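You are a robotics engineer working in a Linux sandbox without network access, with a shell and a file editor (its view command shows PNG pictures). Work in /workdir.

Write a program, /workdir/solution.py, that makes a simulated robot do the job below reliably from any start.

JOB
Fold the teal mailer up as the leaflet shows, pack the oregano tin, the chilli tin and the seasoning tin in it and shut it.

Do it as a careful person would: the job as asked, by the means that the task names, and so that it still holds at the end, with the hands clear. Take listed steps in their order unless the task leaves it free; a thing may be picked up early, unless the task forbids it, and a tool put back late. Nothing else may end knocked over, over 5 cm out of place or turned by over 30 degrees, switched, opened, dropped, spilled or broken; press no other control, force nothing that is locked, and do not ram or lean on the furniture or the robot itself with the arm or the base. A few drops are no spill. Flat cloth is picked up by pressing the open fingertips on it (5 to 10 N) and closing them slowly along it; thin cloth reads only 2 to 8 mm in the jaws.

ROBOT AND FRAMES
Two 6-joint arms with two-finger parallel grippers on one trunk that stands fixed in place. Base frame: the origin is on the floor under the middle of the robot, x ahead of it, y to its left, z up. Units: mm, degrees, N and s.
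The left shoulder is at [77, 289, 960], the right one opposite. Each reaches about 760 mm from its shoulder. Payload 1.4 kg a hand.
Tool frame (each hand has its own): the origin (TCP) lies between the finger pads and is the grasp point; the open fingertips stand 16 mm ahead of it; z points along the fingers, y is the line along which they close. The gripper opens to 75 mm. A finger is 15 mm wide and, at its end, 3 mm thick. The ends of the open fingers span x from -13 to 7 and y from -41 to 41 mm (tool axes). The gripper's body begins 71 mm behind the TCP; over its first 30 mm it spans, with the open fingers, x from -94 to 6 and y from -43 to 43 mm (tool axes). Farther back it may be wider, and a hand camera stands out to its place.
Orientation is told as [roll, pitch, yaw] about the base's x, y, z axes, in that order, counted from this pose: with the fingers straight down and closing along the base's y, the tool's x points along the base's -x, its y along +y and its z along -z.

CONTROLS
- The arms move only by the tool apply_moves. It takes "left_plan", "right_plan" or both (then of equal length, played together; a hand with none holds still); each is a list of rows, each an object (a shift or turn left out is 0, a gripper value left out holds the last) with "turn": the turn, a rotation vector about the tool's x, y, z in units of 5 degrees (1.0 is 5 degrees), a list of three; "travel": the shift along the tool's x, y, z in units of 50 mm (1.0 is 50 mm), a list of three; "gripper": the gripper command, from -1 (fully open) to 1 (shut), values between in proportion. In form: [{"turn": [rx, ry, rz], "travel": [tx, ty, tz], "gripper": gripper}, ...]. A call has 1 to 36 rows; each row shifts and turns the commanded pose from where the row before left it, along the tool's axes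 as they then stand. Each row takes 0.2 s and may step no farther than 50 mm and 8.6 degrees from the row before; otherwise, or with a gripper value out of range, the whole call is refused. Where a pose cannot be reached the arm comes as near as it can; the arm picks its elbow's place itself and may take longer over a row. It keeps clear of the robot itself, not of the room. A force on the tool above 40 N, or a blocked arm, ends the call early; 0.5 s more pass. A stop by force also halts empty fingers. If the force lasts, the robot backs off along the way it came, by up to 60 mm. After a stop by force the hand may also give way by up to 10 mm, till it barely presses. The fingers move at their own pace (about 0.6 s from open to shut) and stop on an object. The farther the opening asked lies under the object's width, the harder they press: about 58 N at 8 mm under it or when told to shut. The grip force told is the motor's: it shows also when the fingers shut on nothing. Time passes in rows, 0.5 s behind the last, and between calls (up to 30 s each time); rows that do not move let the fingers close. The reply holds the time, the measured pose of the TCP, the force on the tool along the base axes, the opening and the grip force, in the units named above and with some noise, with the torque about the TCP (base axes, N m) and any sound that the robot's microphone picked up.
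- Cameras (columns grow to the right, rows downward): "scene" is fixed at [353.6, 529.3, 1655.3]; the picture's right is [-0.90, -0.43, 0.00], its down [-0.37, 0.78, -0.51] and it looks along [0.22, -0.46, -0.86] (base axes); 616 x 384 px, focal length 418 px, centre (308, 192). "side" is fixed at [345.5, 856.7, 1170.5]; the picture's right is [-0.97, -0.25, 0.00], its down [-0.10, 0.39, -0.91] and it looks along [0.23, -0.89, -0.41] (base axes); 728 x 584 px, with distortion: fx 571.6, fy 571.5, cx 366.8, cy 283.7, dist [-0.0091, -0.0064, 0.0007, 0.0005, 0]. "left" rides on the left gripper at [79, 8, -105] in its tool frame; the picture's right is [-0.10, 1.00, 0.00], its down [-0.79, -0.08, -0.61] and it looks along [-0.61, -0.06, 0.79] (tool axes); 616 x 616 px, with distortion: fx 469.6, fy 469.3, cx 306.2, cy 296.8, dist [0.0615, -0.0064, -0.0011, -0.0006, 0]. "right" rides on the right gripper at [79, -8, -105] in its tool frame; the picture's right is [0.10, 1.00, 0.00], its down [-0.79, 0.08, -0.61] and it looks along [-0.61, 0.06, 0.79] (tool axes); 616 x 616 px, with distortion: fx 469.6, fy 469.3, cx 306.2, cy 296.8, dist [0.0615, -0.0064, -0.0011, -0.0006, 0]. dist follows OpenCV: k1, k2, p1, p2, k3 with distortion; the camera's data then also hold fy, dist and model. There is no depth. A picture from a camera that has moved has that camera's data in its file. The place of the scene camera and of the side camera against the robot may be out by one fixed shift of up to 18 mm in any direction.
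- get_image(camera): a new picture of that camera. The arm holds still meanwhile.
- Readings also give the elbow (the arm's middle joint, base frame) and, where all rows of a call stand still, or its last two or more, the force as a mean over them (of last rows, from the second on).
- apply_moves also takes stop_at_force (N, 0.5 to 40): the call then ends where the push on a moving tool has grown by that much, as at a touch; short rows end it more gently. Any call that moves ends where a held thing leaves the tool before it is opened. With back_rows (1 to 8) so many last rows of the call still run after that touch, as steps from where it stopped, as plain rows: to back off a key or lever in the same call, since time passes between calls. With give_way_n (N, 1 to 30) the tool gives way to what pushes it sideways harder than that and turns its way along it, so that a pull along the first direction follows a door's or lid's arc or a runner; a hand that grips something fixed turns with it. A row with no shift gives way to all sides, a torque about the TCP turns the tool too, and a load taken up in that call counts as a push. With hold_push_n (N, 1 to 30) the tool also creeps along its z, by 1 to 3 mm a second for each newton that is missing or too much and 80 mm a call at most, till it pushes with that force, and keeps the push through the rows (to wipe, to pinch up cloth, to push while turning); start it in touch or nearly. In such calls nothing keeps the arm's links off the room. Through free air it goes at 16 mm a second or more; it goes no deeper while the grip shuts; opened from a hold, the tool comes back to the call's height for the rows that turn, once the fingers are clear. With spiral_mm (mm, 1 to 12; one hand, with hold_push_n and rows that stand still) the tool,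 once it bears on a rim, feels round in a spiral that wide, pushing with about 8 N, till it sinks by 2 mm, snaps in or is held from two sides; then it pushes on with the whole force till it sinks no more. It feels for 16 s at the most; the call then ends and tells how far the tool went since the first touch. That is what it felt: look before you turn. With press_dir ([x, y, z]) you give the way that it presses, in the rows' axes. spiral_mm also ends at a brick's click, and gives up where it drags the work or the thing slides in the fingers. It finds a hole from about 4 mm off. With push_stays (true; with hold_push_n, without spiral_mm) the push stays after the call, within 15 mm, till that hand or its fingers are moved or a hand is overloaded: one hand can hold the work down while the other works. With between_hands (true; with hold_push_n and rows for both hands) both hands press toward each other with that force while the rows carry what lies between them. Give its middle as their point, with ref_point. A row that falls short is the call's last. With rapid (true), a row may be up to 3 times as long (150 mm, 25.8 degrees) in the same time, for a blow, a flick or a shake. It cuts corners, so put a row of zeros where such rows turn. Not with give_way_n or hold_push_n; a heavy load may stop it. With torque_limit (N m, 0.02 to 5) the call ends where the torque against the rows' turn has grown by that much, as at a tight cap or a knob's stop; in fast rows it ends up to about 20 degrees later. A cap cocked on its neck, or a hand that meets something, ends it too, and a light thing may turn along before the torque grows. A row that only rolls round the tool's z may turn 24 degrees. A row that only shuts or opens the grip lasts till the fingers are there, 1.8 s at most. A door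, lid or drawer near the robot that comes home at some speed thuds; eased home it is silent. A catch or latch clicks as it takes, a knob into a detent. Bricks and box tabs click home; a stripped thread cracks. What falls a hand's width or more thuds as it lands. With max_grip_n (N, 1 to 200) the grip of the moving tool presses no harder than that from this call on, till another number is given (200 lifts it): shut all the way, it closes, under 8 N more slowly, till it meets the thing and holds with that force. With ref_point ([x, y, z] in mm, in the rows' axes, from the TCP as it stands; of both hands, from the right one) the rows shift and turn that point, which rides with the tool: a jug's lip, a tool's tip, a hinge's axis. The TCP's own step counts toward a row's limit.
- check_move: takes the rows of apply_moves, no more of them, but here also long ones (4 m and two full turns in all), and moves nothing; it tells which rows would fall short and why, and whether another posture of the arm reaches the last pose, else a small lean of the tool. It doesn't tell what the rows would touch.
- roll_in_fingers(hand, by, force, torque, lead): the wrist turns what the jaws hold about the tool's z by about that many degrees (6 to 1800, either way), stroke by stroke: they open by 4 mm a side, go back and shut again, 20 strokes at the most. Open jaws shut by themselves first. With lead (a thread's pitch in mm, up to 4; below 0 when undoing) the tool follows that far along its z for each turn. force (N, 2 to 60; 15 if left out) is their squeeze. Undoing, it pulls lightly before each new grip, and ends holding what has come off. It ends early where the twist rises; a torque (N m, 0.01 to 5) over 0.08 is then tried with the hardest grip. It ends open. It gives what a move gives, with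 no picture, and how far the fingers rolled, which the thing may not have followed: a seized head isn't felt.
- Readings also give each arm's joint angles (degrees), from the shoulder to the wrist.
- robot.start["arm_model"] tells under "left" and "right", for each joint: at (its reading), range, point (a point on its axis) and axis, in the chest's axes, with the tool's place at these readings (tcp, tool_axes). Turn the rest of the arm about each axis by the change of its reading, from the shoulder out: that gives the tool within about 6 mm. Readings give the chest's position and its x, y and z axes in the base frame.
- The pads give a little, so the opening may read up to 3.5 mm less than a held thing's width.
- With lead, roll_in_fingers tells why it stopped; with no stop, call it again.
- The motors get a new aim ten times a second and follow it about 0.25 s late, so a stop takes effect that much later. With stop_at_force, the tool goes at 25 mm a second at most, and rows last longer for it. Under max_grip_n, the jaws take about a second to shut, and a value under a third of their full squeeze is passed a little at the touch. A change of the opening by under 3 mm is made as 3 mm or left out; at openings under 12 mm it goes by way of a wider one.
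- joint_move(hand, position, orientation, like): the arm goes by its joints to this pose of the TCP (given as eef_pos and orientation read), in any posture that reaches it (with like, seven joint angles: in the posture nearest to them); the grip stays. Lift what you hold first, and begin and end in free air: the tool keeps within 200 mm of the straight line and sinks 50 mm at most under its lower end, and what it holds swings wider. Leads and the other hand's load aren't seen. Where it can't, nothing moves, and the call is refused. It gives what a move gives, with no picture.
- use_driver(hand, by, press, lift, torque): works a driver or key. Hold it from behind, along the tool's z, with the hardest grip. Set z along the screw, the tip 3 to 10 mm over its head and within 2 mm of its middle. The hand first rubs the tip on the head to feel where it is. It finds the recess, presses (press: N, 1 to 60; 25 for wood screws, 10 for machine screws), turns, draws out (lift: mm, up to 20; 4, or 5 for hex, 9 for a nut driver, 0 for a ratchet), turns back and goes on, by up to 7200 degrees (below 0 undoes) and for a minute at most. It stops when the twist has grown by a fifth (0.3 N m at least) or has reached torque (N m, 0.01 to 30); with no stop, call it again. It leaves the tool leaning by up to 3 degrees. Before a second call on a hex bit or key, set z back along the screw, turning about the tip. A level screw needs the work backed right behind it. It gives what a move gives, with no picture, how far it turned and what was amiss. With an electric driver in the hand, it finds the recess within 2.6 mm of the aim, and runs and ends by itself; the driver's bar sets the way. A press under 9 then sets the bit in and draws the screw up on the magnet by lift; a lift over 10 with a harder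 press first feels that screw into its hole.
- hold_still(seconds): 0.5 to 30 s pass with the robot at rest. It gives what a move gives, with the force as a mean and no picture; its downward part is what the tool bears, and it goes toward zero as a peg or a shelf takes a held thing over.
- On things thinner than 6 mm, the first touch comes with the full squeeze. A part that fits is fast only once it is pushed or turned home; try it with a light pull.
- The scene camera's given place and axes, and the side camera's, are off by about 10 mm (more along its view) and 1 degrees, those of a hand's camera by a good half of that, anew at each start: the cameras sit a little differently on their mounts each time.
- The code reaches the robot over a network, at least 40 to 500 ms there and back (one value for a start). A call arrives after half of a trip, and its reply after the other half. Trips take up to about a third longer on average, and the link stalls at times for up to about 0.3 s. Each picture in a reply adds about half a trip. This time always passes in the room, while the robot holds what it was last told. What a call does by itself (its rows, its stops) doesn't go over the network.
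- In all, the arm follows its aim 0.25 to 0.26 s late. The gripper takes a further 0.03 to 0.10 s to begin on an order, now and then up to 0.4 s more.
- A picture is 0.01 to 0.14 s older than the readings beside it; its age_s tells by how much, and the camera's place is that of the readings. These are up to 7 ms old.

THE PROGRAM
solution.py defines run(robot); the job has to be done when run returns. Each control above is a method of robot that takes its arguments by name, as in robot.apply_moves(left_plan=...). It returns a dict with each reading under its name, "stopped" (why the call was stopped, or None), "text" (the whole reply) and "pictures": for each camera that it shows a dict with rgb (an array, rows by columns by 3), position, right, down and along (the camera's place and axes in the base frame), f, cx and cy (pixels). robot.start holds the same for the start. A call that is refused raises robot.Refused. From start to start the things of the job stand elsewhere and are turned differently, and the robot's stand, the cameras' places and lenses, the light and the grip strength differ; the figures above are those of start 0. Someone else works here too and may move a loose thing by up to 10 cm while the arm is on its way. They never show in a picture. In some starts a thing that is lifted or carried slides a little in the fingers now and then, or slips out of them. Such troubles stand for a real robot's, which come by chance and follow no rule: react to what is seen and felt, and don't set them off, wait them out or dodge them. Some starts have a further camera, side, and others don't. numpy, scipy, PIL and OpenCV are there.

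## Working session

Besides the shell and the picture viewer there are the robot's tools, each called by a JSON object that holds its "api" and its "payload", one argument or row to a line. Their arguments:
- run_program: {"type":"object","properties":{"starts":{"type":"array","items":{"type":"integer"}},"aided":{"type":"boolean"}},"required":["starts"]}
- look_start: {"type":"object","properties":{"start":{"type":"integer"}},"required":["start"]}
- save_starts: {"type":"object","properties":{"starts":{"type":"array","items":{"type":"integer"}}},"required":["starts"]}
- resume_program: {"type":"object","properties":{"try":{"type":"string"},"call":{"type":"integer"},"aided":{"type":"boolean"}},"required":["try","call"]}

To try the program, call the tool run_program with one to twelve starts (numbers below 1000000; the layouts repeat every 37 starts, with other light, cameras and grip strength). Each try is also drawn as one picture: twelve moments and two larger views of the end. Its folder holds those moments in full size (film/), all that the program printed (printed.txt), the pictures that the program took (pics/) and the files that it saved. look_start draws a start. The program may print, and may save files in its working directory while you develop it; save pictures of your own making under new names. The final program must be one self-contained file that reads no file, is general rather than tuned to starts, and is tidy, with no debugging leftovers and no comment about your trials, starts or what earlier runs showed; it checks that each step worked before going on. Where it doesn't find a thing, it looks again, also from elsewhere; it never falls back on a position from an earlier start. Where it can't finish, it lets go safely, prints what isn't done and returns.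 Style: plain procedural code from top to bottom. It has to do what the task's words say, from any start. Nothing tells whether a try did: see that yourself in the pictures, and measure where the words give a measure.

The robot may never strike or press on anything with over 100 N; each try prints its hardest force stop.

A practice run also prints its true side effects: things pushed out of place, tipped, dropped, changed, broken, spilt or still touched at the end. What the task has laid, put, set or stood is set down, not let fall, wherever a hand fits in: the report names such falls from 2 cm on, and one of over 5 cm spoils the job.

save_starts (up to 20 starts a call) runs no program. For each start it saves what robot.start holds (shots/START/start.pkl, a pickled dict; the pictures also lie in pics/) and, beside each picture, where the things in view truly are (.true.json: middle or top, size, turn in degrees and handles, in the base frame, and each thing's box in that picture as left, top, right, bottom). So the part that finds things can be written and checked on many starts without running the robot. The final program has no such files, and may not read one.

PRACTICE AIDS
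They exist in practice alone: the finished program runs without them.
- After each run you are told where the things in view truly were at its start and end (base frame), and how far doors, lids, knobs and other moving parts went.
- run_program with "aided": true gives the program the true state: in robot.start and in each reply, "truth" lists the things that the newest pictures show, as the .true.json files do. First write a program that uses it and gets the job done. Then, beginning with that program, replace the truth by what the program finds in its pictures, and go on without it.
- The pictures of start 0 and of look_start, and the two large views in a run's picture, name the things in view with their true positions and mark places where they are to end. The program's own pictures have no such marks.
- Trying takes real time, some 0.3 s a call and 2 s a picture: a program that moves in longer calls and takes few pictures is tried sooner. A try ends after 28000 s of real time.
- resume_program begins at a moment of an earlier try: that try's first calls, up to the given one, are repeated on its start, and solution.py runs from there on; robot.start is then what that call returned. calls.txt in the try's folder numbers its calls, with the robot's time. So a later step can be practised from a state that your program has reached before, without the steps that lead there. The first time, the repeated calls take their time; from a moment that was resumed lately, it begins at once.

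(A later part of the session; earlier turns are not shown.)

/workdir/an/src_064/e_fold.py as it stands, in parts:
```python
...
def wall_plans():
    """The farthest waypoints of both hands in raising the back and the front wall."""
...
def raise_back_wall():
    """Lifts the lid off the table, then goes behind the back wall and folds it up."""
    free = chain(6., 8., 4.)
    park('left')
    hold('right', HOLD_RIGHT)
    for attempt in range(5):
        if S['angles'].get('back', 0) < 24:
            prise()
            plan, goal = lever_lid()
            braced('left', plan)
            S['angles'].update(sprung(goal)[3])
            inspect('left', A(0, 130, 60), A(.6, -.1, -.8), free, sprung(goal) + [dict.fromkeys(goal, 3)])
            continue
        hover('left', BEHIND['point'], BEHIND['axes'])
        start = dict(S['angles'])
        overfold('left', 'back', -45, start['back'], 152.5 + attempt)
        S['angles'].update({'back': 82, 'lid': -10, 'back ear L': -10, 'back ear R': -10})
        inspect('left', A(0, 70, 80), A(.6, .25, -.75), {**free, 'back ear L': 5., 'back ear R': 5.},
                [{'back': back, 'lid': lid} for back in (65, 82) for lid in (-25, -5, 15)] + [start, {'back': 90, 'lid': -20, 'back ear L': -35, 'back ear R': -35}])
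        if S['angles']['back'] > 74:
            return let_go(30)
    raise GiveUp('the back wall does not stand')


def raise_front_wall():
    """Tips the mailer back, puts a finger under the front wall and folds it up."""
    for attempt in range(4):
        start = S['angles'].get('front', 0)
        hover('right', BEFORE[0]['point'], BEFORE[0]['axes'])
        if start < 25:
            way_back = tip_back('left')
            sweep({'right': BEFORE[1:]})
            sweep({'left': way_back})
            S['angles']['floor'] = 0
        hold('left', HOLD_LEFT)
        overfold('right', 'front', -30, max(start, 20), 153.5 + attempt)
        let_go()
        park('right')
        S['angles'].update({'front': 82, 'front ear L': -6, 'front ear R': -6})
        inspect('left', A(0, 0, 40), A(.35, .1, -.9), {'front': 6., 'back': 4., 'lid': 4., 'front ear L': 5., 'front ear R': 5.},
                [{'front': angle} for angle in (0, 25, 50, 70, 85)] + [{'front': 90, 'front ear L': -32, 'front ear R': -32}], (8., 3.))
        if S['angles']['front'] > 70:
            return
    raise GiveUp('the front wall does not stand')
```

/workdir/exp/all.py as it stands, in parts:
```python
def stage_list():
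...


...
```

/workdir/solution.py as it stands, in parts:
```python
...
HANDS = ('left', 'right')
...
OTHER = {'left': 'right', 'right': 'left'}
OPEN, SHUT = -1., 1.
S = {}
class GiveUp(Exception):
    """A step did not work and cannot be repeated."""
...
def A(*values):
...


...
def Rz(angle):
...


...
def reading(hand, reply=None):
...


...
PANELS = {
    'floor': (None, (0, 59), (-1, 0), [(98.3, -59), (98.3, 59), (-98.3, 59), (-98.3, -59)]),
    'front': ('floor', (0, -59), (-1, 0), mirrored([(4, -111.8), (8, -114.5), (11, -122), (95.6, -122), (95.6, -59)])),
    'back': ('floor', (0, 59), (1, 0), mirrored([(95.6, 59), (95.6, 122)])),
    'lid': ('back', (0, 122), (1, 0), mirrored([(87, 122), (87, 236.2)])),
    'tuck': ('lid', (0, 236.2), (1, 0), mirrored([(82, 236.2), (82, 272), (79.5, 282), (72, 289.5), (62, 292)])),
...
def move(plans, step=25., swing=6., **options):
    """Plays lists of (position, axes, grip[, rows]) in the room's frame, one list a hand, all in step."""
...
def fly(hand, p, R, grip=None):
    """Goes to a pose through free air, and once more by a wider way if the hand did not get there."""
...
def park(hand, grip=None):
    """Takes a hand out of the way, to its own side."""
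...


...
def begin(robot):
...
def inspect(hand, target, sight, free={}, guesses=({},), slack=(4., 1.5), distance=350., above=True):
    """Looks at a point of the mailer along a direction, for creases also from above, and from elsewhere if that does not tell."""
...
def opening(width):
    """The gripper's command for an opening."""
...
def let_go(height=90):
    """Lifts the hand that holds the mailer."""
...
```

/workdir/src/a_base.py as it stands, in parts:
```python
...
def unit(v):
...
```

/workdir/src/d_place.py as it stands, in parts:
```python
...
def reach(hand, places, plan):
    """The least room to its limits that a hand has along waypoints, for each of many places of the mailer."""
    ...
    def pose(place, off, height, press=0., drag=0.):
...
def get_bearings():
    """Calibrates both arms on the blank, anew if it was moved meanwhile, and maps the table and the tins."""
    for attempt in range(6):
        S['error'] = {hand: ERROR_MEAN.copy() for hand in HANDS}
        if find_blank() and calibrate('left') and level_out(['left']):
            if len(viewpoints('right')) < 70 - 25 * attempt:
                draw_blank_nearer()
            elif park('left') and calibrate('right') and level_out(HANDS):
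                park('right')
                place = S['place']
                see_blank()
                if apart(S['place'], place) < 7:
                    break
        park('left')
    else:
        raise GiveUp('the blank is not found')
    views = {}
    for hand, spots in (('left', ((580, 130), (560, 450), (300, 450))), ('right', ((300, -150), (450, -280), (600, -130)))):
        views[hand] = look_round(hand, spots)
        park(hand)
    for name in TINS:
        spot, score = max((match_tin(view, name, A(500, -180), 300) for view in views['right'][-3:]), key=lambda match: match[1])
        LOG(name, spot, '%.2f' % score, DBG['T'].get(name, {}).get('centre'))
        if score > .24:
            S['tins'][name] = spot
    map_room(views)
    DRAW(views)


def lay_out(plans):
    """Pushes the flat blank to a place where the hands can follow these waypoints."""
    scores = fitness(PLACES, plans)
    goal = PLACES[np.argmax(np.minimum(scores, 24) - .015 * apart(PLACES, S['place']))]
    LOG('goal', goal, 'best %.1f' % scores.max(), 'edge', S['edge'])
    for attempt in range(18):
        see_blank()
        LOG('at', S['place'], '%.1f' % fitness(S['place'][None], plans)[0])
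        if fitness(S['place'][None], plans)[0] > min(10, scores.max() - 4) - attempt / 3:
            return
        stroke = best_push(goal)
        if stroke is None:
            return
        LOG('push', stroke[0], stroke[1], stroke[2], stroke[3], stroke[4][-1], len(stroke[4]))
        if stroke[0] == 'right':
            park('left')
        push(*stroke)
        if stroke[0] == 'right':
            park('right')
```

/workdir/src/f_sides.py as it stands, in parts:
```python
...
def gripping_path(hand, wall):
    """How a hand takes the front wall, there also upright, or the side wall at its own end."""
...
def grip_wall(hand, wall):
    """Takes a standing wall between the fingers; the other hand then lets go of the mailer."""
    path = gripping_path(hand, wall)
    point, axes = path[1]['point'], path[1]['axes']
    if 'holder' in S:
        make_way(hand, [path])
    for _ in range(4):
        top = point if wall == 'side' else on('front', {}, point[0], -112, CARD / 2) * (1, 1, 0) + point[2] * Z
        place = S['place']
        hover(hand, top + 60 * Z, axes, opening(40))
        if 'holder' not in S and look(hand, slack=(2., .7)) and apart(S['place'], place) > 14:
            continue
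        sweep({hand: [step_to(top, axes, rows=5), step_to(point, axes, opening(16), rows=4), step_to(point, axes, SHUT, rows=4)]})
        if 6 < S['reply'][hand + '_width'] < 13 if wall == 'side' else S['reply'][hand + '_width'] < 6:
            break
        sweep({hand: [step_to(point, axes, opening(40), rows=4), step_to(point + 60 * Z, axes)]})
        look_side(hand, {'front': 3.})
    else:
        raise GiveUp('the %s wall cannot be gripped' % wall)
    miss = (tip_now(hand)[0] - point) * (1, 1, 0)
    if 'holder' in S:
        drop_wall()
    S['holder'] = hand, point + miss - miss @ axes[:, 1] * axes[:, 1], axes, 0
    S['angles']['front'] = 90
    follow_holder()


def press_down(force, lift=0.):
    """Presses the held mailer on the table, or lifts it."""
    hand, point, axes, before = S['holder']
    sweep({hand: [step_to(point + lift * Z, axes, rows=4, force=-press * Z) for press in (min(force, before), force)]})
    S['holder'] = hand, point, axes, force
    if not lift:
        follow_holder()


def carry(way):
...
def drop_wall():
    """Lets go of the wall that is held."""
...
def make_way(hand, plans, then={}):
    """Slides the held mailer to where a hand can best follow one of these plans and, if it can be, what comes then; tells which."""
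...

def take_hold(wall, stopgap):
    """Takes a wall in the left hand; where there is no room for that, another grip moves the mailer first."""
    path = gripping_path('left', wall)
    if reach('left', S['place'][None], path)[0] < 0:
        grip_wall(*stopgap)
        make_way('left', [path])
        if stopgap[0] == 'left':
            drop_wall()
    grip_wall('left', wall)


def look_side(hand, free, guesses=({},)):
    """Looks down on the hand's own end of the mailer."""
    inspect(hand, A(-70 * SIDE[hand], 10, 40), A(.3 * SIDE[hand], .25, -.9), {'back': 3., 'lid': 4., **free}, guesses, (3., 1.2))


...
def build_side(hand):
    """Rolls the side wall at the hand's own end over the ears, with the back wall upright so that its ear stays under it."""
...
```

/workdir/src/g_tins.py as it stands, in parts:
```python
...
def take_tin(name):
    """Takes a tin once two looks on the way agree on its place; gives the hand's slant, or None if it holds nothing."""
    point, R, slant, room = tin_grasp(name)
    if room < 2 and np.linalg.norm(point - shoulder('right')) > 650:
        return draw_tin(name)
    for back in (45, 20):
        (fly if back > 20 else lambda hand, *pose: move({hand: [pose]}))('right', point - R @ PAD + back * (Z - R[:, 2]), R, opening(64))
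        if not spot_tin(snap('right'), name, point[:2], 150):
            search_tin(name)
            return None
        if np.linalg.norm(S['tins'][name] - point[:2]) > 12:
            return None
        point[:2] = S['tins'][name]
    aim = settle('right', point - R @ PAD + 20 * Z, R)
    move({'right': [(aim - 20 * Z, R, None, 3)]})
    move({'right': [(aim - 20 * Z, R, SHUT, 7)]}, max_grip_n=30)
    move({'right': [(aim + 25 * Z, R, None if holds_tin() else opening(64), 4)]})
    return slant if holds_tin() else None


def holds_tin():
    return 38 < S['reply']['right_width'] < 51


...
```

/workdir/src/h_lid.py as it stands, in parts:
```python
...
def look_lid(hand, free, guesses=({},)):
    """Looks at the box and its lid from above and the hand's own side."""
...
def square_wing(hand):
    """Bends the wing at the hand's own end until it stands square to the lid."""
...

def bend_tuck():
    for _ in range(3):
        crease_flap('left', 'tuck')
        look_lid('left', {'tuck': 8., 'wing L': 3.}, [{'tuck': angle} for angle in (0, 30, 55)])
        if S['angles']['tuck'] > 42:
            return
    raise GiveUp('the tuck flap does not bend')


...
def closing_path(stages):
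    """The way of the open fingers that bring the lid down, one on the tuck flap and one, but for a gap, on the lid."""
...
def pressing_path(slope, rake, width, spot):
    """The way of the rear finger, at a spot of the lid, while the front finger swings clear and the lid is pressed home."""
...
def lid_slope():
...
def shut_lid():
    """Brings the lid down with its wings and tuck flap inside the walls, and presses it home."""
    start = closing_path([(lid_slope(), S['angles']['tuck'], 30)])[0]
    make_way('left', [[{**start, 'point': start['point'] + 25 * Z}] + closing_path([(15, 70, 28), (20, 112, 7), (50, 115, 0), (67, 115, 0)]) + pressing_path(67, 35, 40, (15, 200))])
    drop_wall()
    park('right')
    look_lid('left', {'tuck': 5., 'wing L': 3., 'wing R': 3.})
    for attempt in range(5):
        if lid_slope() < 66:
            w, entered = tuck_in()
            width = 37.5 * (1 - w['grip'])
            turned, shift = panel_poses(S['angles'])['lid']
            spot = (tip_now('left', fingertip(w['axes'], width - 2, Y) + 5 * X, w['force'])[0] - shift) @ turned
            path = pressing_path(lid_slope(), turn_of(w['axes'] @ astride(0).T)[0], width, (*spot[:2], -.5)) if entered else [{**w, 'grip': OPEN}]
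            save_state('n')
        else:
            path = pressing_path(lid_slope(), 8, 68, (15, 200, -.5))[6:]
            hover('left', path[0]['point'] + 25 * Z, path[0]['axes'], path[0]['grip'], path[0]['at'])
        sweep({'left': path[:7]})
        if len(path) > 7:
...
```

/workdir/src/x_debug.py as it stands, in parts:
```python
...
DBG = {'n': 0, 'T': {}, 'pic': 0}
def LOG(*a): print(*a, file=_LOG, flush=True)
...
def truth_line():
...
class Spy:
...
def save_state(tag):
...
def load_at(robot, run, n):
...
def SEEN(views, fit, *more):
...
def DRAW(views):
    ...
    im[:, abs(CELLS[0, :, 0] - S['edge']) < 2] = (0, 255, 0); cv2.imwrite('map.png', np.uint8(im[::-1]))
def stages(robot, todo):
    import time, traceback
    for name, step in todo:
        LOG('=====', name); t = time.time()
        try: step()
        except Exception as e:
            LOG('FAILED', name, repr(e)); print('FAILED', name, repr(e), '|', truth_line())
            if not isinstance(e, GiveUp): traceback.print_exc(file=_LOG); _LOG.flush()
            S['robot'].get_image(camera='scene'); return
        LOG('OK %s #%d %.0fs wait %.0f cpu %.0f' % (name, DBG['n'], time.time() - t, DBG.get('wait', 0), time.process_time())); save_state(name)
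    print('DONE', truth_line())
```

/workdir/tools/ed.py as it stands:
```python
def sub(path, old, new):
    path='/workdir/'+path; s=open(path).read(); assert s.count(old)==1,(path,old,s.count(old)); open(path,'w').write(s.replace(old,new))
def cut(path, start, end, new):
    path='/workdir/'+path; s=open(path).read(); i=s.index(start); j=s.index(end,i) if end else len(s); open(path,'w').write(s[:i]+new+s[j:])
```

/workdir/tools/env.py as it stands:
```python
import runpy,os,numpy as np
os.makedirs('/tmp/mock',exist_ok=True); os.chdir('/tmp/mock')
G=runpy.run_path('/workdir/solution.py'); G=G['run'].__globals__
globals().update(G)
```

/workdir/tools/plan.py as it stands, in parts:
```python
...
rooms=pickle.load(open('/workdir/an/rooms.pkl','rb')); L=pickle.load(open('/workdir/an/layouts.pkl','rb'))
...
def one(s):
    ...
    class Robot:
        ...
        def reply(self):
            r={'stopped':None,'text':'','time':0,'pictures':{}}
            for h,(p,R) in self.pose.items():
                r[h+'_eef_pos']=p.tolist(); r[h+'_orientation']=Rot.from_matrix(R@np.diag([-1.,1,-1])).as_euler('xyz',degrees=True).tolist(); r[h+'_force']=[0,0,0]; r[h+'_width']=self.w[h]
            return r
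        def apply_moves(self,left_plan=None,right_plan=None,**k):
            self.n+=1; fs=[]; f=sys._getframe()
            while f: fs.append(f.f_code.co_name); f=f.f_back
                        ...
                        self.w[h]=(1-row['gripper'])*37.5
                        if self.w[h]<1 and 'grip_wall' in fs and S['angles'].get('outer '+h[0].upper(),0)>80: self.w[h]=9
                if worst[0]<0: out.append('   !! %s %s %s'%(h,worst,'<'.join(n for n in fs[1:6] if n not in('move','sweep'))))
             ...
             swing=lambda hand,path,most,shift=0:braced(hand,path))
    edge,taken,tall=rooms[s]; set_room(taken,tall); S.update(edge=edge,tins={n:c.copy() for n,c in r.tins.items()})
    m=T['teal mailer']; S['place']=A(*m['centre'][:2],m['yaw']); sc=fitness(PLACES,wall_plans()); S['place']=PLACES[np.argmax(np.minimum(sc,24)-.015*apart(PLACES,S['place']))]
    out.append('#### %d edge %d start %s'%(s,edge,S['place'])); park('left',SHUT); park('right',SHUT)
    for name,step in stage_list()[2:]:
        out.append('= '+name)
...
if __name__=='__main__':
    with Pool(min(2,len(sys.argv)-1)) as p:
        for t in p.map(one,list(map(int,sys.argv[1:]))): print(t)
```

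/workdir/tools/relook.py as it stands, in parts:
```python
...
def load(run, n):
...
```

```bash
cd /workdir; cat > src/i_job.py <<'EOF'


# ---------------------------------------------------------------- the job

def build_right_side():
    take_hold('left', 'front', ('left', 'upright'))
    build_side('right')


def build_left_side():
    take_hold('right', 'side', ('left', 'upright'))
    build_side('left')


def square_right_wing():
    if 'holder' not in S:
        park('right')
        look_lid('left', {})
    take_hold('left', 'side', ('right', 'side'))
    square_wing('right')


def square_left_wing():
    take_hold('right', 'side', ('left', 'side'))
    square_wing('left')


def withdraw():
    """Puts back a tin that is held, lets go of the mailer and takes both hands out of the way."""
    if holds_tin():
        p, R = S['taken']
        fly('right', p + 30 * Z, R)
        move({'right': [(p, R, None, 6), (p, R, opening(64), 5), (p + 40 * Z, R, None)]})
    if 'holder' in S:
        park(OTHER[S['holder'][0]], opening(30))
        drop_wall() if 'rest' in S else let_go()
    for hand in sorted(HANDS, key=lambda hand: -reading(hand)[0][2]):
        park(hand, opening(30))


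def find_mailer():
    """Finds the mailer and all its creases anew."""
    inspect('left', A(0, 20, 50), Rz(-S['place'][2]) @ A(.3, -.1, -1), dict.fromkeys(list(PANELS)[1:], 6.), slack=(15., 6.), distance=400.)


STEPS = (('finding the blank and the tins', get_bearings),
         ('laying the blank out', lay_out),
         ('raising the back wall', raise_back_wall),
         ('raising the front wall', raise_front_wall),
         ('rolling the right side wall over its ears', build_right_side),
         ('rolling the left side wall over its ears', build_left_side),
         ('packing the tins', pack),
         ('folding in the right wing of the lid', square_right_wing),
         ('folding in the left wing of the lid', square_left_wing),
         ('bending the tuck flap', bend_tuck),
         ('shutting the lid', shut_lid))


def run(robot):
    begin(robot)
    done, setbacks, lost = 0, 0, False
    done = RESUME(robot)
    while done < len(STEPS) and setbacks < 4:
        try:
            LOG('=====', NAMES[done])
            if lost:
                find_mailer()
            STEPS[done][1]()
            STEP_DONE(done)
            done, lost = done + 1, False
        except (GiveUp, robot.Refused) as trouble:
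            print('Setback in %s: %s.' % (STEPS[done][0], trouble))
            LOG('FAILED', NAMES[done], repr(trouble), '|', truth_line())
            setbacks, lost = setbacks + 1, done > 0
            withdraw()
    if done < len(STEPS):
        print('Not done: %s.' % ', '.join(what for what, _ in STEPS[done:]))
    else:
        print('The mailer is folded, packed and shut.')
    SHOW_TRUTH()
EOF
cat > /tmp/e8.py <<'EOF'
exec(open('/workdir/tools/ed.py').read())
cut('src/f_sides.py', "def take_hold(wall", "def look_side", '''def take_hold(hand, wall, stopgap):
    """Takes a wall in a hand, unless it has one; where there is no room for that, another grip moves the mailer first."""
    path = gripping_path(hand, wall)
    if 'holder' not in S and reach(hand, S['place'][None], path)[0] < 0:
        grip_wall(*stopgap)
        if stopgap[0] == hand:
            make_way(hand, [path])
            drop_wall()
    if 'holder' not in S or S['holder'][0] != hand:
        grip_wall(hand, wall)


''')
sub('src/f_sides.py', """        if 6 < S['reply'][hand + '_width'] < 13 if wall == 'side' else S['reply'][hand + '_width'] < 6:
""", """        if thinnest < S['reply'][hand + '_width'] < thickest:
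""")
sub('src/f_sides.py', """    point, axes = path[1]['point'], path[1]['axes']
""", """    point, axes = path[1]['point'], path[1]['axes']
    thinnest, thickest = (6, 13) if wall == 'side' else (.8, 6)
""")
sub('src/f_sides.py', """    S['holder'] = hand, point, axes, force
    if not lift:
""", """    S['holder'] = hand, point, axes, force
    if S['reply'][hand + '_width'] < .8:
        raise GiveUp('the mailer has slipped out of the fingers')
    if not lift:
""")
sub('src/h_lid.py', """def bend_tuck():
""", """def bend_tuck():
    take_hold('right', 'side', ('left', 'side'))
""")
sub('src/h_lid.py', """    make_way('left', [[{**start, 'point': start['point'] + 25 * Z}] + closing_path([(15, 70, 28), (20, 112, 7), (50, 115, 0), (67, 115, 0)]) + pressing_path(67, 35, 40, (15, 200))])
    drop_wall()
""", """    way_down = closing_path([(15, 70, 28), (20, 112, 7), (50, 115, 0), (67, 115, 0)]) + pressing_path(67, 35, 40, (15, 200))
    if 'holder' in S:
        make_way('left', [[{**start, 'point': start['point'] + 25 * Z}] + way_down])
        drop_wall()
""")
sub('src/h_lid.py', """    for attempt in range(5):
        if lid_slope() < 66:""", """    for _ in range(3):
        if lid_slope() < 66:""")
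sub('src/g_tins.py', "    return 38 < S['reply']['right_width'] < 51\n", "    return 38 < S['reply']['right_width'] < 51 and S['reply']['right_grasp_force'] > 5\n")
sub('src/g_tins.py', """    move({'right': [(aim - 20 * Z, R, None, 3)]})
    move({'right': [(aim - 20 * Z, R, SHUT, 7)]}, max_grip_n=30)
""", """    S['taken'] = aim - 20 * Z, R
    move({'right': [(*S['taken'], None, 3)]})
    move({'right': [(*S['taken'], SHUT, 7)]}, max_grip_n=30)
""")
sub('src/d_place.py', '''def lay_out(plans):
    """Pushes the flat blank to a place where the hands can follow these waypoints."""
''', '''def lay_out():
    """Pushes the flat blank to a place where the hands can raise its back and front walls."""
    plans = wall_plans()
''')
sub('src/e_fold.py', """    for attempt in range(5):
        if S['angles'].get('back', 0) < 24:""", """    for attempt in range(6):
        if S['angles'].get('back', 0) > 74:
            return let_go(30)
        if S['angles'].get('back', 0) < 24:""")
sub('src/e_fold.py', """        if S['angles']['back'] > 74:
            return let_go(30)
    raise""", """    raise""")
sub('src/e_fold.py', """    for attempt in range(4):
        start = S['angles'].get('front', 0)
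""", """    for attempt in range(5):
        start = S['angles'].get('front', 0)
        if start > 70:
            return
""")
sub('src/e_fold.py', """        if S['angles']['front'] > 70:
            return
    raise""", """    raise""")
cut('src/x_debug.py', "def stages(robot, todo):", None, '''NAMES = 'bearings layout back front sideR sideL pack wingR wingL tuck shut'.split()
RESUMES = {}
def RESUME(robot):
    DBG['t'] = __import__('time').time()
    if robot.start['time'] < 5:
        begin(Spy(robot)); return 0
    load_at(robot, RESUMES['run'], RESUMES['call']); return NAMES.index(RESUMES['step'])
def STEP_DONE(k):
    import time
    LOG('OK %s #%d %.0fs wait %.0f cpu %.0f' % (NAMES[k], DBG['n'], time.time() - DBG['t'], DBG.get('wait', 0), time.process_time())); save_state(NAMES[k]); DBG['t'] = time.time()
def SHOW_TRUTH():
    if DBG['T']: print(truth_line())
''')
EOF
python3 /tmp/e8.py; cat > tools/mk.sh <<'EOF'
#!/bin/bash
# debug build: mk.sh [experiment]
cd /workdir; cat src/[a-w]_*.py src/x_debug.py $1 > solution.py; python3 -m py_compile solution.py
EOF
cat > tools/final.sh <<'EOF'
#!/bin/bash
# tidy build
cd /workdir; cat src/[a-w]_*.py | grep -v -E '^\s*(LOG|SEEN|DRAW|save_state|STEP_DONE|SHOW_TRUTH|done = RESUME)\(' > ${1:-solution.py}; python3 -m py_compile ${1:-solution.py}; grep -n "DBG\|truth\|__import__\|LOG" ${1:-solution.py}
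EOF
chmod +x tools/final.sh; tools/final.sh /tmp/final.py; wc /tmp/final.py; python3 -m pyflakes /tmp/final.py 2>&1 | head; grep -h "grasp_force\|width" runs/064_start11/calls.txt | head -3; head -c 600 runs/064_start11/calls.txt; cat /tmp/plan1.txt | grep -v '^=' | grep -v "fold_ear\|roll_side\|lift_side" | cut -c1-150
```

```text
  2089  14696 103575 /tmp/final.py
python3.13: No module named pyflakes
1 0.2 s get_image
2 0.5 s get_image
3 0.8 s get_image
4 3.6 s apply_moves
5 6.1 s apply_moves
6 6.3 s get_image
7 10.9 s apply_moves
8 11.1 s get_image
9 14.7 s apply_moves
10 14.9 s get_image
11 19.0 s apply_moves
12 19.2 s get_image
13 23.1 s apply_moves
14 23.2 s get_image
15 27.8 s apply_moves
16 27.9 s get_image
17 34.2 s apply_moves
18 34.3 s get_image
19 37.0 s apply_moves
20 37.2 s get_image
21 40.6 s apply_moves
22 40.8 s get_image
23 44.1 s apply_moves
24 44.3 s get_image
25 53.0 s apply_moves
26 53.1 s get_image
27 56.9 s apply_moves
28 57.2 s get_image
29 61.6 s apply_moves
30 61.8
```

```bash
cd /workdir; python3 -c "
import pickle; s=pickle.load(open('shots/0/start.pkl','rb')); print(list(s))"; sleep 45; cat /tmp/plan1.txt | grep -v '^=' | grep -v "fold_ear\|roll_side\|lift_side" | cut -c1-150
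```

```text
['stopped', 'text', 'time', 'left_eef_pos', 'left_orientation', 'left_force', 'left_wrist_torque', 'left_width', 'left_grasp_force', 'left_joint angles', 'left_elbow', 'right_eef_pos', 'right_orientation', 'right_force', 'right_wrist_torque', 'right_width', 'right_grasp_force', 'right_joint angles', 'right_elbow', 'chest position', 'chest axes', 'pictures', 'arm_model']
```

```bash
cd /workdir; cat /tmp/plan1.txt | grep -v '^=' | grep -v "fold_ear\|roll_side\|lift_side" | cut -c1-150; pkill -f plan.py; tools/mk.sh; cat > /tmp/e9.py <<'EOF'
exec(open('/workdir/tools/ed.py').read())
sub('tools/plan.py', "r[h+'_width']=self.w[h]", "r[h+'_width']=self.w[h]; r[h+'_grasp_force']=30*bool(self.held)")
sub('tools/plan.py', "for name,step in stage_list()[2:]:", "for name,(_,step) in list(zip(NAMES,STEPS))[2:]:")
sub('tools/plan.py', "    edge,taken,tall=rooms[s]", """    if os.environ.get('FAST'):
        def fly(hand,p,R,grip=None):
            r.pose[hand]=S['aim'][hand]=p,R
            if grip is not None: r.w[hand]=(1-grip)*37.5
            S['reply']=r.reply(); return True
        def survey(hand,*a): G['park'](hand)
        G.update(fly=fly,survey=survey)
    def drawn(name,real=draw_tin):
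        out.append('   !! draw '+name); r.tins[name]=r.tins[name]-25*unit(r.tins[name]-(60,-300)); real(name)
    G.update(draw_tin=drawn)
    edge,taken,tall=rooms[s]""")
sub('tools/plan.py', "for t in p.map(one,list(map(int,sys.argv[1:]))): print(t)", "for t in p.imap(one,list(map(int,sys.argv[1:]))): print(t,flush=True)")
EOF
python3 /tmp/e9.py; time FAST=1 OMP_NUM_THREADS=1 python3 tools/plan.py 22 26 2>&1 | grep -v '^=' | cut -c1-150
```

```text
#### 22 edge 277 start [455.  60. -11.]
FAILED GiveUp('the front wall cannot be gripped')
calls 29
#### 26 edge 137 start [380. 210.  -4.]
FAILED GiveUp('the upright wall cannot be gripped')
calls 29
real	0m3.857s
user	0m5.335s
sys	0m0.634s
```

```bash
cd /workdir; cat > /tmp/e9.py <<'EOF'
exec(open('/workdir/tools/ed.py').read())
sub('tools/plan.py', "if self.w[h]<1 and 'grip_wall' in fs and S['angles'].get('outer '+h[0].upper(),0)>80: self.w[h]=9", "if self.w[h]<1 and 'grip_wall' in fs: self.w[h]=9 if S['angles'].get('outer '+h[0].upper(),0)>80 else 2.5")
EOF
python3 /tmp/e9.py; time FAST=1 OMP_NUM_THREADS=1 python3 tools/plan.py 22 26 2>&1 | grep -v '^=' | cut -c1-150
```

```text
#### 22 edge 277 start [455.  60. -11.]
make_way right 1 [455.  60. -74.] 14.0 way 14.0 [0. 0.] fold_ear
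make_way right 1 [440.  60. -95.] 14.0 way 14.0 [0. 0.] fold_ear
make_way right 0 [440.  60. -95.] 14.0 way 14.0 [0. 0.] lift_side
make_way right 0 [440.  60. -95.] 7.1 way 14.0 [0. 0.] right_back_wall
make_way right 0 [440.  60. -95.] 14.0 way 14.0 [0. 0.] roll_side
make_way right 0 [440.  60. -95.] 14.0 way 14.0 [0. 0.] grip_wall
make_way left 0 [440.  60. -95.] 14.0 way 14.0 [0. 0.] fold_ear
make_way left 0 [440.  60. -95.] 10.7 way 14.0 [0. 0.] fold_ear
make_way left 0 [440.  60. -88.] 14.0 way 14.0 [0. 0.] lift_side
make_way left 0 [440.  60. -88.] 14.0 way 14.0 [0. 0.] roll_side
make_way right 0 [440.  60. -88.] 9.5 way 14.0 [0. 0.] pack
grasp oregano tin [ 740. -209.  757.] [186] [42] -16.3
   !! draw oregano tin
grasp oregano tin [ 715.2 -212.3  757. ] [186] [42] 4.7
grasp chilli tin [ 676. -253.  757.] [186] [35] 12.0
grasp seasoning tin [ 612. -298.  757.] [180] [31] 12.0
make_way right 1 [440.  60. -95.] 14.0 way 14.0 [0. 0.] crease_flap
make_way right 0 [440.  60. -95.] 14.0 way 14.0 [0. 0.] fold_wing
make_way right 0 [440.  60. -95.] 14.0 way 14.0 [0. 0.] grip_wall
make_way left 1 [440.  60. -81.] 14.0 way 14.0 [0. 0.] crease_flap
make_way left 0 [440.  60. -81.] 11.1 way 14.0 [0. 0.] fold_wing
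make_way left 1 [440.  60. -67.] 14.0 way 14.0 [0. 0.] crease_flap
make_way left 0 [395.  75. -67.] 14.0 way 14.0 [0. 0.] shut_lid
calls 162
#### 26 edge 137 start [380. 210.  -4.]
make_way left 0 [425. 210. -46.] 14.0 way 14.0 [-40.   0.] take_hold
make_way right 1 [425. 210. -81.] 14.0 way 14.0 [0. 0.] fold_ear
make_way right 1 [365. 210. -88.] 14.0 way 14.0 [0. 0.] fold_ear
make_way right 0 [395. 240. -74.] 14.0 way 14.0 [0. 0.] lift_side
make_way right 0 [350. 195. -88.] 14.0 way 14.0 [0. 0.] right_back_wall
make_way right 0 [350. 195. -88.] 14.0 way 14.0 [0. 0.] roll_side
make_way right 0 [410. 195. -88.] 14.0 way 14.0 [0. 0.] grip_wall
make_way left 0 [410. 195. -88.] 14.0 way 14.0 [0. 0.] fold_ear
make_way left 0 [410. 195. -88.] 14.0 way 14.0 [0. 0.] fold_ear
make_way left 0 [425. 180. -74.] 14.0 way 14.0 [0. 0.] lift_side
make_way left 0 [425. 180. -74.] 14.0 way 14.0 [0. 0.] roll_side
make_way right 0 [425.  90. -67.] 14.0 way 14.0 [0. 0.] pack
grasp oregano tin [ 255. -168.  757.] [270] [31] 12.0
grasp chilli tin [ 327. -140.  757.] [228] [31] 12.0
grasp seasoning tin [ 400. -112.  757.] [210] [31] 12.0
make_way right 1 [410.  90. -88.] 14.0 way 14.0 [0. 0.] crease_flap
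make_way right 0 [410.  90. -88.] 14.0 way 14.0 [0. 0.] fold_wing
make_way right 0 [410.  90. -88.] 14.0 way 14.0 [0. 0.] grip_wall
make_way left 0 [410.  75. -81.] 14.0 way 14.0 [0. 0.] crease_flap
make_way left 0 [410.  75. -81.] 9.1 way 14.0 [0. 0.] fold_wing
make_way left 1 [395.  75. -67.] 14.0 way 14.0 [0. 0.] crease_flap
make_way left 0 [395.  75. -67.] 14.0 way 14.0 [0. 0.] shut_lid
calls 176
real	0m45.530s
user	1m16.724s
sys	0m9.799s
```

```bash
cd /workdir
sed -i 's/Pool(min(2,len(sys.argv)-1))/Pool(int(os.environ.get("J",min(2,len(sys.argv)-1))))/' tools/plan.py; (J=1 FAST=1 OMP_NUM_THREADS=1 nice -n 19 python3 tools/plan.py $(seq 0 36) > /tmp/plan_all.txt 2>&1 &); sleep 8; (while true; do free -m | sed -n 2p; uptime; sleep 240; done > /tmp/mem.txt 2>&1 &)
```

```text
(no output)
```

{"api": "run_program", "payload": {
  "starts": [4,18,21,22,23,24,25,26,27,28,29,30],
  "aided": true
}}

```text
start 4: the program ran to its end; ended at 1664 s after 620 calls; force stops 0; side effects: none; picture: runs/065_start4/film.png
truly, at the start (base frame, mm): teal mailer middle [411.0, 109.0, 741.0], turned -91.0 degrees; oregano tin middle [463.0, -213.0, 753.0], turned -61.0 degrees; teal mailer inside top [415.0, 109.0, 743.0], turned -91.0 degrees; chilli tin middle [535.0, -185.0, 753.0], turned -78.0 degrees; seasoning tin middle [608.0, -156.0, 753.0], turned -64.0 degrees; teal mailer front wall middle [321.0, 110.0, 741.0], turned to 0.0 degrees (shut 90.0, open 0.0); teal mailer right front ear middle [321.0, -11.0, 741.0], turned to -0.0 degrees (shut 90.0, open 0.0); teal mailer right outer wall middle [410.0, -21.0, 741.0], turned to -0.0 degrees (shut 90.0, open 0.0); teal mailer right inner wall middle [409.0, -90.0, 741.0], turned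 to 0.0 degrees (shut 90.0, open 0.0); teal mailer left front ear middle [324.0, 232.0, 741.0], turned to -0.0 degrees (shut 90.0, open 0.0); teal mailer right wall top middle [409.0, -55.0, 741.0], turned to 0.0 degrees (shut 90.0, open 0.0); narrow packing tray middle [535.0, -185.0, 745.0], turned -68.0 degrees; teal mailer back wall middle [502.0, 108.0, 741.0], turned to -0.0 degrees (shut 90.0, open 0.0); teal mailer left outer wall middle [413.0, 239.0, 741.0], turned to -0.0 degrees (shut 90.0, open 0.0); teal mailer right back ear middle [499.0, -13.0, 741.0], turned to 0.0 degrees (shut 90.0, open 0.0); teal mailer left wall top middle [413.0, 274.0, 741.0], turned to 0.0 degrees (shut 90.0, open 0.0)
truly, at the end (base frame, mm): teal mailer middle [360.0, 64.0, 741.0], turned -67.0 degrees; oregano tin middle [354.0, 113.0, 752.0], turned -51.0 degrees; teal mailer inside top [364.0, 66.0, 743.0], turned -67.0 degrees; chilli tin middle [396.0, 29.0, 752.0], turned -64.0 degrees; seasoning tin middle [346.0, 54.0, 752.0], turned -53.0 degrees; teal mailer left wall top middle [322.0, 151.0, 805.0], turned to 85.9 degrees (shut 90.0, open 0.0); teal mailer left back ear middle [352.0, 164.0, 771.0], turned to 89.5 degrees (shut 90.0, open 0.0); teal mailer left outer wall middle [321.0, 154.0, 773.0], turned to 89.6 degrees (shut 90.0, open 0.0); narrow packing tray middle [536.0, -185.0, 745.0], turned -68.0 degrees; teal mailer left inner wall middle [324.0, 148.0, 774.0], turned to 93.4 degrees (shut 90.0, open 0.0); teal mailer left lid wing middle [326.0, 144.0, 779.0], turned to 89.1 degrees (shut 90.0, open 0.0); teal mailer left front ear middle [292.0, 138.0, 772.0], turned to 89.5 degrees (shut 90.0, open 0.0); teal mailer right front ear middle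 [368.0, -37.0, 772.0], turned to 89.5 degrees (shut 90.0, open 0.0); teal mailer right wall top middle [398.0, -23.0, 805.0], turned to 82.5 degrees (shut 90.0, open 0.0); teal mailer right outer wall middle [399.0, -26.0, 773.0], turned to 89.6 degrees (shut 90.0, open 0.0); teal mailer right inner wall middle [397.0, -20.0, 774.0], turned to 96.8 degrees (shut 90.0, open 0.0)
truly, parts that move: teal mailer front wall turns from 90 (shut) to 0 (open) degrees: 0 at the start, 0 to 151.6 on the way, 89.2 at the end; teal mailer right front ear turns from 90 (shut) to 0 (open) degrees: -0 at the start, -46.9 to 154.1 on the way, 89.5 at the end; teal mailer right outer wall turns from 90 (shut) to 0 (open) degrees: -0 at the start, -0 to 90.5 on the way, 89.6 at the end; teal mailer right inner wall turns from 90 (shut) to 0 (open) degrees: 0 at the start, 0 to 106.9 on the way, 96.8 at the end; teal mailer left front ear turns from 90 (shut) to 0 (open) degrees: -0 at the start, -46.9 to 159.3 on the way, 89.5 at the end; teal mailer right wall top turns from 90 (shut) to 0 (open) degrees: 0 at the start, -0.1 to 96.5 on the way, 82.5 at the end; teal mailer back wall turns from 90 (shut) to 0 (open) degrees: -0 at the start, -0 to 142.8 on the way, 91.1 at the end; teal mailer left outer wall turns from 90 (shut) to 0 (open) degrees: -0 at the start, -0 to 90.4 on the way, 89.6 at the end
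The mailer is folded, packed and shut.
M[360  64 741] y-67 t0 back~91 beL=90 beR~90 feL=90 feR=90 front~89 inL=93 inR=97 lid~91 outL=90 outR=90 topL=86 topR=82 tuck~88 wL=89 wR~90

start 18: the program ran to its end; ended at 1837 s after 685 calls; force stops 0; side effects: none; picture: runs/065_start18/film.png
truly, at the start (base frame, mm): teal mailer middle [355.0, 300.0, 741.0], turned -74.0 degrees; oregano tin middle [537.0, -136.0, 753.0], turned 76.0 degrees; teal mailer inside top [359.0, 301.0, 743.0], turned -74.0 degrees; chilli tin middle [464.0, -108.0, 753.0], turned 59.0 degrees; seasoning tin middle [392.0, -80.0, 753.0], turned 73.0 degrees; teal mailer right outer wall middle [390.0, 175.0, 741.0], turned to -0.0 degrees (shut 90.0, open 0.0); teal mailer right front ear middle [302.0, 159.0, 741.0], turned to -0.0 degrees (shut 90.0, open 0.0); teal mailer right wall top middle [400.0, 141.0, 741.0], turned to 0.0 degrees (shut 90.0, open 0.0); teal mailer front wall middle [268.0, 276.0, 741.0], turned to 0.0 degrees (shut 90.0, open 0.0); teal mailer right inner wall middle [409.0, 108.0, 741.0], turned to 0.0 degrees (shut 90.0, open 0.0); teal mailer right back ear middle [474.0, 207.0, 741.0], turned to 0.0 degrees (shut 90.0, open 0.0); teal mailer back wall middle [442.0, 324.0, 741.0], turned to -0.0 degrees (shut 90.0, open 0.0); teal mailer left front ear middle [236.0, 393.0, 741.0], turned to -0.0 degrees (shut 90.0, open 0.0); teal mailer left outer wall middle [320.0, 425.0, 741.0], turned to -0.0 degrees (shut 90.0, open 0.0); teal mailer right lid wing middle [558.0, 242.0, 741.0], turned to 0.0 degrees (shut 90.0, open 0.0); teal mailer lid middle [528.0, 348.0, 741.0], turned to -0.0 degrees (shut 90.0, open 0.0)
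truly, at the end (base frame, mm): teal mailer middle [407.0, 115.0, 741.0], turned -72.0 degrees; oregano tin middle [404.0, 164.0, 752.0], turned 78.0 degrees; teal mailer inside top [410.0, 116.0, 743.0], turned -72.0 degrees; chilli tin middle [434.0, 74.0, 752.0], turned 54.0 degrees; seasoning tin middle [390.0, 109.0, 752.0], turned 55.0 degrees; teal mailer left wall top middle [378.0, 206.0, 805.0], turned to 82.0 degrees (shut 90.0, open 0.0); teal mailer left outer wall middle [377.0, 209.0, 773.0], turned to 89.6 degrees (shut 90.0, open 0.0); teal mailer left back ear middle [409.0, 215.0, 771.0], turned to 89.5 degrees (shut 90.0, open 0.0); teal mailer left inner wall middle [379.0, 202.0, 774.0], turned to 97.3 degrees (shut 90.0, open 0.0); teal mailer left lid wing middle [381.0, 199.0, 779.0], turned to 89.1 degrees (shut 90.0, open 0.0); teal mailer left front ear middle [347.0, 196.0, 772.0], turned to 89.5 degrees (shut 90.0, open 0.0); narrow packing tray middle [464.0, -109.0, 745.0], turned 70.0 degrees; teal mailer lid middle [407.0, 115.0, 802.0], turned to 91.4 degrees (shut 90.0, open 0.0); teal mailer back wall middle [462.0, 133.0, 773.0], turned to 90.9 degrees (shut 90.0, open 0.0); teal mailer tuck flap middle [353.0, 98.0, 772.0], turned to 88.1 degrees (shut 90.0, open 0.0); teal mailer front wall middle [350.0, 97.0, 773.0], turned to 89.4 degrees (shut 90.0, open 0.0)
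truly, parts that move: teal mailer right outer wall turns from 90 (shut) to 0 (open) degrees: -0 at the start, -0 to 90.5 on the way, 89.6 at the end; teal mailer right front ear turns from 90 (shut) to 0 (open) degrees: -0 at the start, -19.8 to 157 on the way, 89.5 at the end; teal mailer right wall top turns from 90 (shut) to 0 (open) degrees: 0 at the start, 0 to 98.8 on the way, 81.2 at the end; teal mailer front wall turns from 90 (shut) to 0 (open) degrees: 0 at the start, 0 to 143.4 on the way, 89.4 at the end; teal mailer right inner wall turns from 90 (shut) to 0 (open) degrees: 0 at the start, 0 to 110.2 on the way, 98 at the end; teal mailer right back ear turns from 90 (shut) to 0 (open) degrees: 0 at the start, -25.1 to 145.8 on the way, 89.5 at the end; teal mailer back wall turns from 90 (shut) to 0 (open) degrees: -0 at the start, -0 to 145.4 on the way, 90.9 at the end; teal mailer left front ear turns from 90 (shut) to 0 (open) degrees: -0 at the start, -19.8 to 160.7 on the way, 89.5 at the end
The mailer is folded, packed and shut.
M[407 115 741] y-72 t0 back=91 beL=90 beR~90 feL=90 feR~90 front=89 inL=97 inR~98 lid=91 outL=90 outR~90 topL=82 topR~81 tuck=88 wL=89 wR~89

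start 21: the program ran to its end; ended at 1888 s after 811 calls; force stops 0; side effects: none; picture: runs/065_start21/film.png
truly, at the start (base frame, mm): teal mailer middle [364.0, 181.0, 741.0], turned -133.0 degrees; oregano tin middle [305.0, -105.0, 753.0], turned -105.0 degrees; teal mailer inside top [367.0, 178.0, 743.0], turned -133.0 degrees; chilli tin middle [377.0, -135.0, 753.0], turned -122.0 degrees; seasoning tin middle [449.0, -165.0, 753.0], turned -108.0 degrees; narrow packing tray middle [377.0, -135.0, 745.0], turned -112.0 degrees; teal mailer front wall middle [298.0, 243.0, 741.0], turned to 0.0 degrees (shut 90.0, open 0.0); teal mailer right front ear middle [216.0, 153.0, 741.0], turned to -0.0 degrees (shut 90.0, open 0.0); teal mailer right outer wall middle [275.0, 86.0, 741.0], turned to -0.0 degrees (shut 90.0, open 0.0); teal mailer right lid wing middle [420.0, -23.0, 741.0], turned to 0.0 degrees (shut 90.0, open 0.0); teal mailer right back ear middle [346.0, 32.0, 741.0], turned to 0.0 degrees (shut 90.0, open 0.0); teal mailer right wall top middle [251.0, 61.0, 741.0], turned to 0.0 degrees (shut 90.0, open 0.0); teal mailer right inner wall middle [228.0, 36.0, 741.0], turned to 0.0 degrees (shut 90.0, open 0.0); teal mailer back wall middle [430.0, 119.0, 741.0], turned to -0.0 degrees (shut 90.0, open 0.0); teal mailer left front ear middle [381.0, 330.0, 741.0], turned to -0.0 degrees (shut 90.0, open 0.0); teal mailer left outer wall middle [453.0, 276.0, 741.0], turned to -0.0 degrees (shut 90.0, open 0.0)
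truly, at the end (base frame, mm): teal mailer middle [628.0, 262.0, 741.0], turned -72.0 degrees; oregano tin middle [608.0, 315.0, 752.0], turned -143.0 degrees; teal mailer inside top [632.0, 263.0, 743.0], turned -72.0 degrees; chilli tin middle [641.0, 213.0, 752.0], turned -135.0 degrees; seasoning tin middle [597.0, 247.0, 752.0], turned -105.0 degrees; teal mailer left front ear middle [568.0, 343.0, 772.0], turned to 89.5 degrees (shut 90.0, open 0.0); narrow packing tray middle [377.0, -135.0, 745.0], turned -113.0 degrees; teal mailer left lid wing middle [609.0, 348.0, 841.0], turned to 88.9 degrees (shut 90.0, open 0.0); teal mailer left wall top middle [599.0, 353.0, 805.0], turned to 87.3 degrees (shut 90.0, open 0.0); teal mailer left outer wall middle [598.0, 356.0, 773.0], turned to 89.6 degrees (shut 90.0, open 0.0); teal mailer left inner wall middle [600.0, 349.0, 774.0], turned to 92.1 degrees (shut 90.0, open 0.0); teal mailer tuck flap middle [600.0, 253.0, 896.0], turned to 70.0 degrees (shut 90.0, open 0.0); teal mailer left back ear middle [630.0, 363.0, 772.0], turned to 89.5 degrees (shut 90.0, open 0.0); teal mailer front wall middle [572.0, 244.0, 773.0], turned to 89.7 degrees (shut 90.0, open 0.0); teal mailer lid middle [655.0, 271.0, 853.0], turned to 31.9 degrees (shut 90.0, open 0.0)
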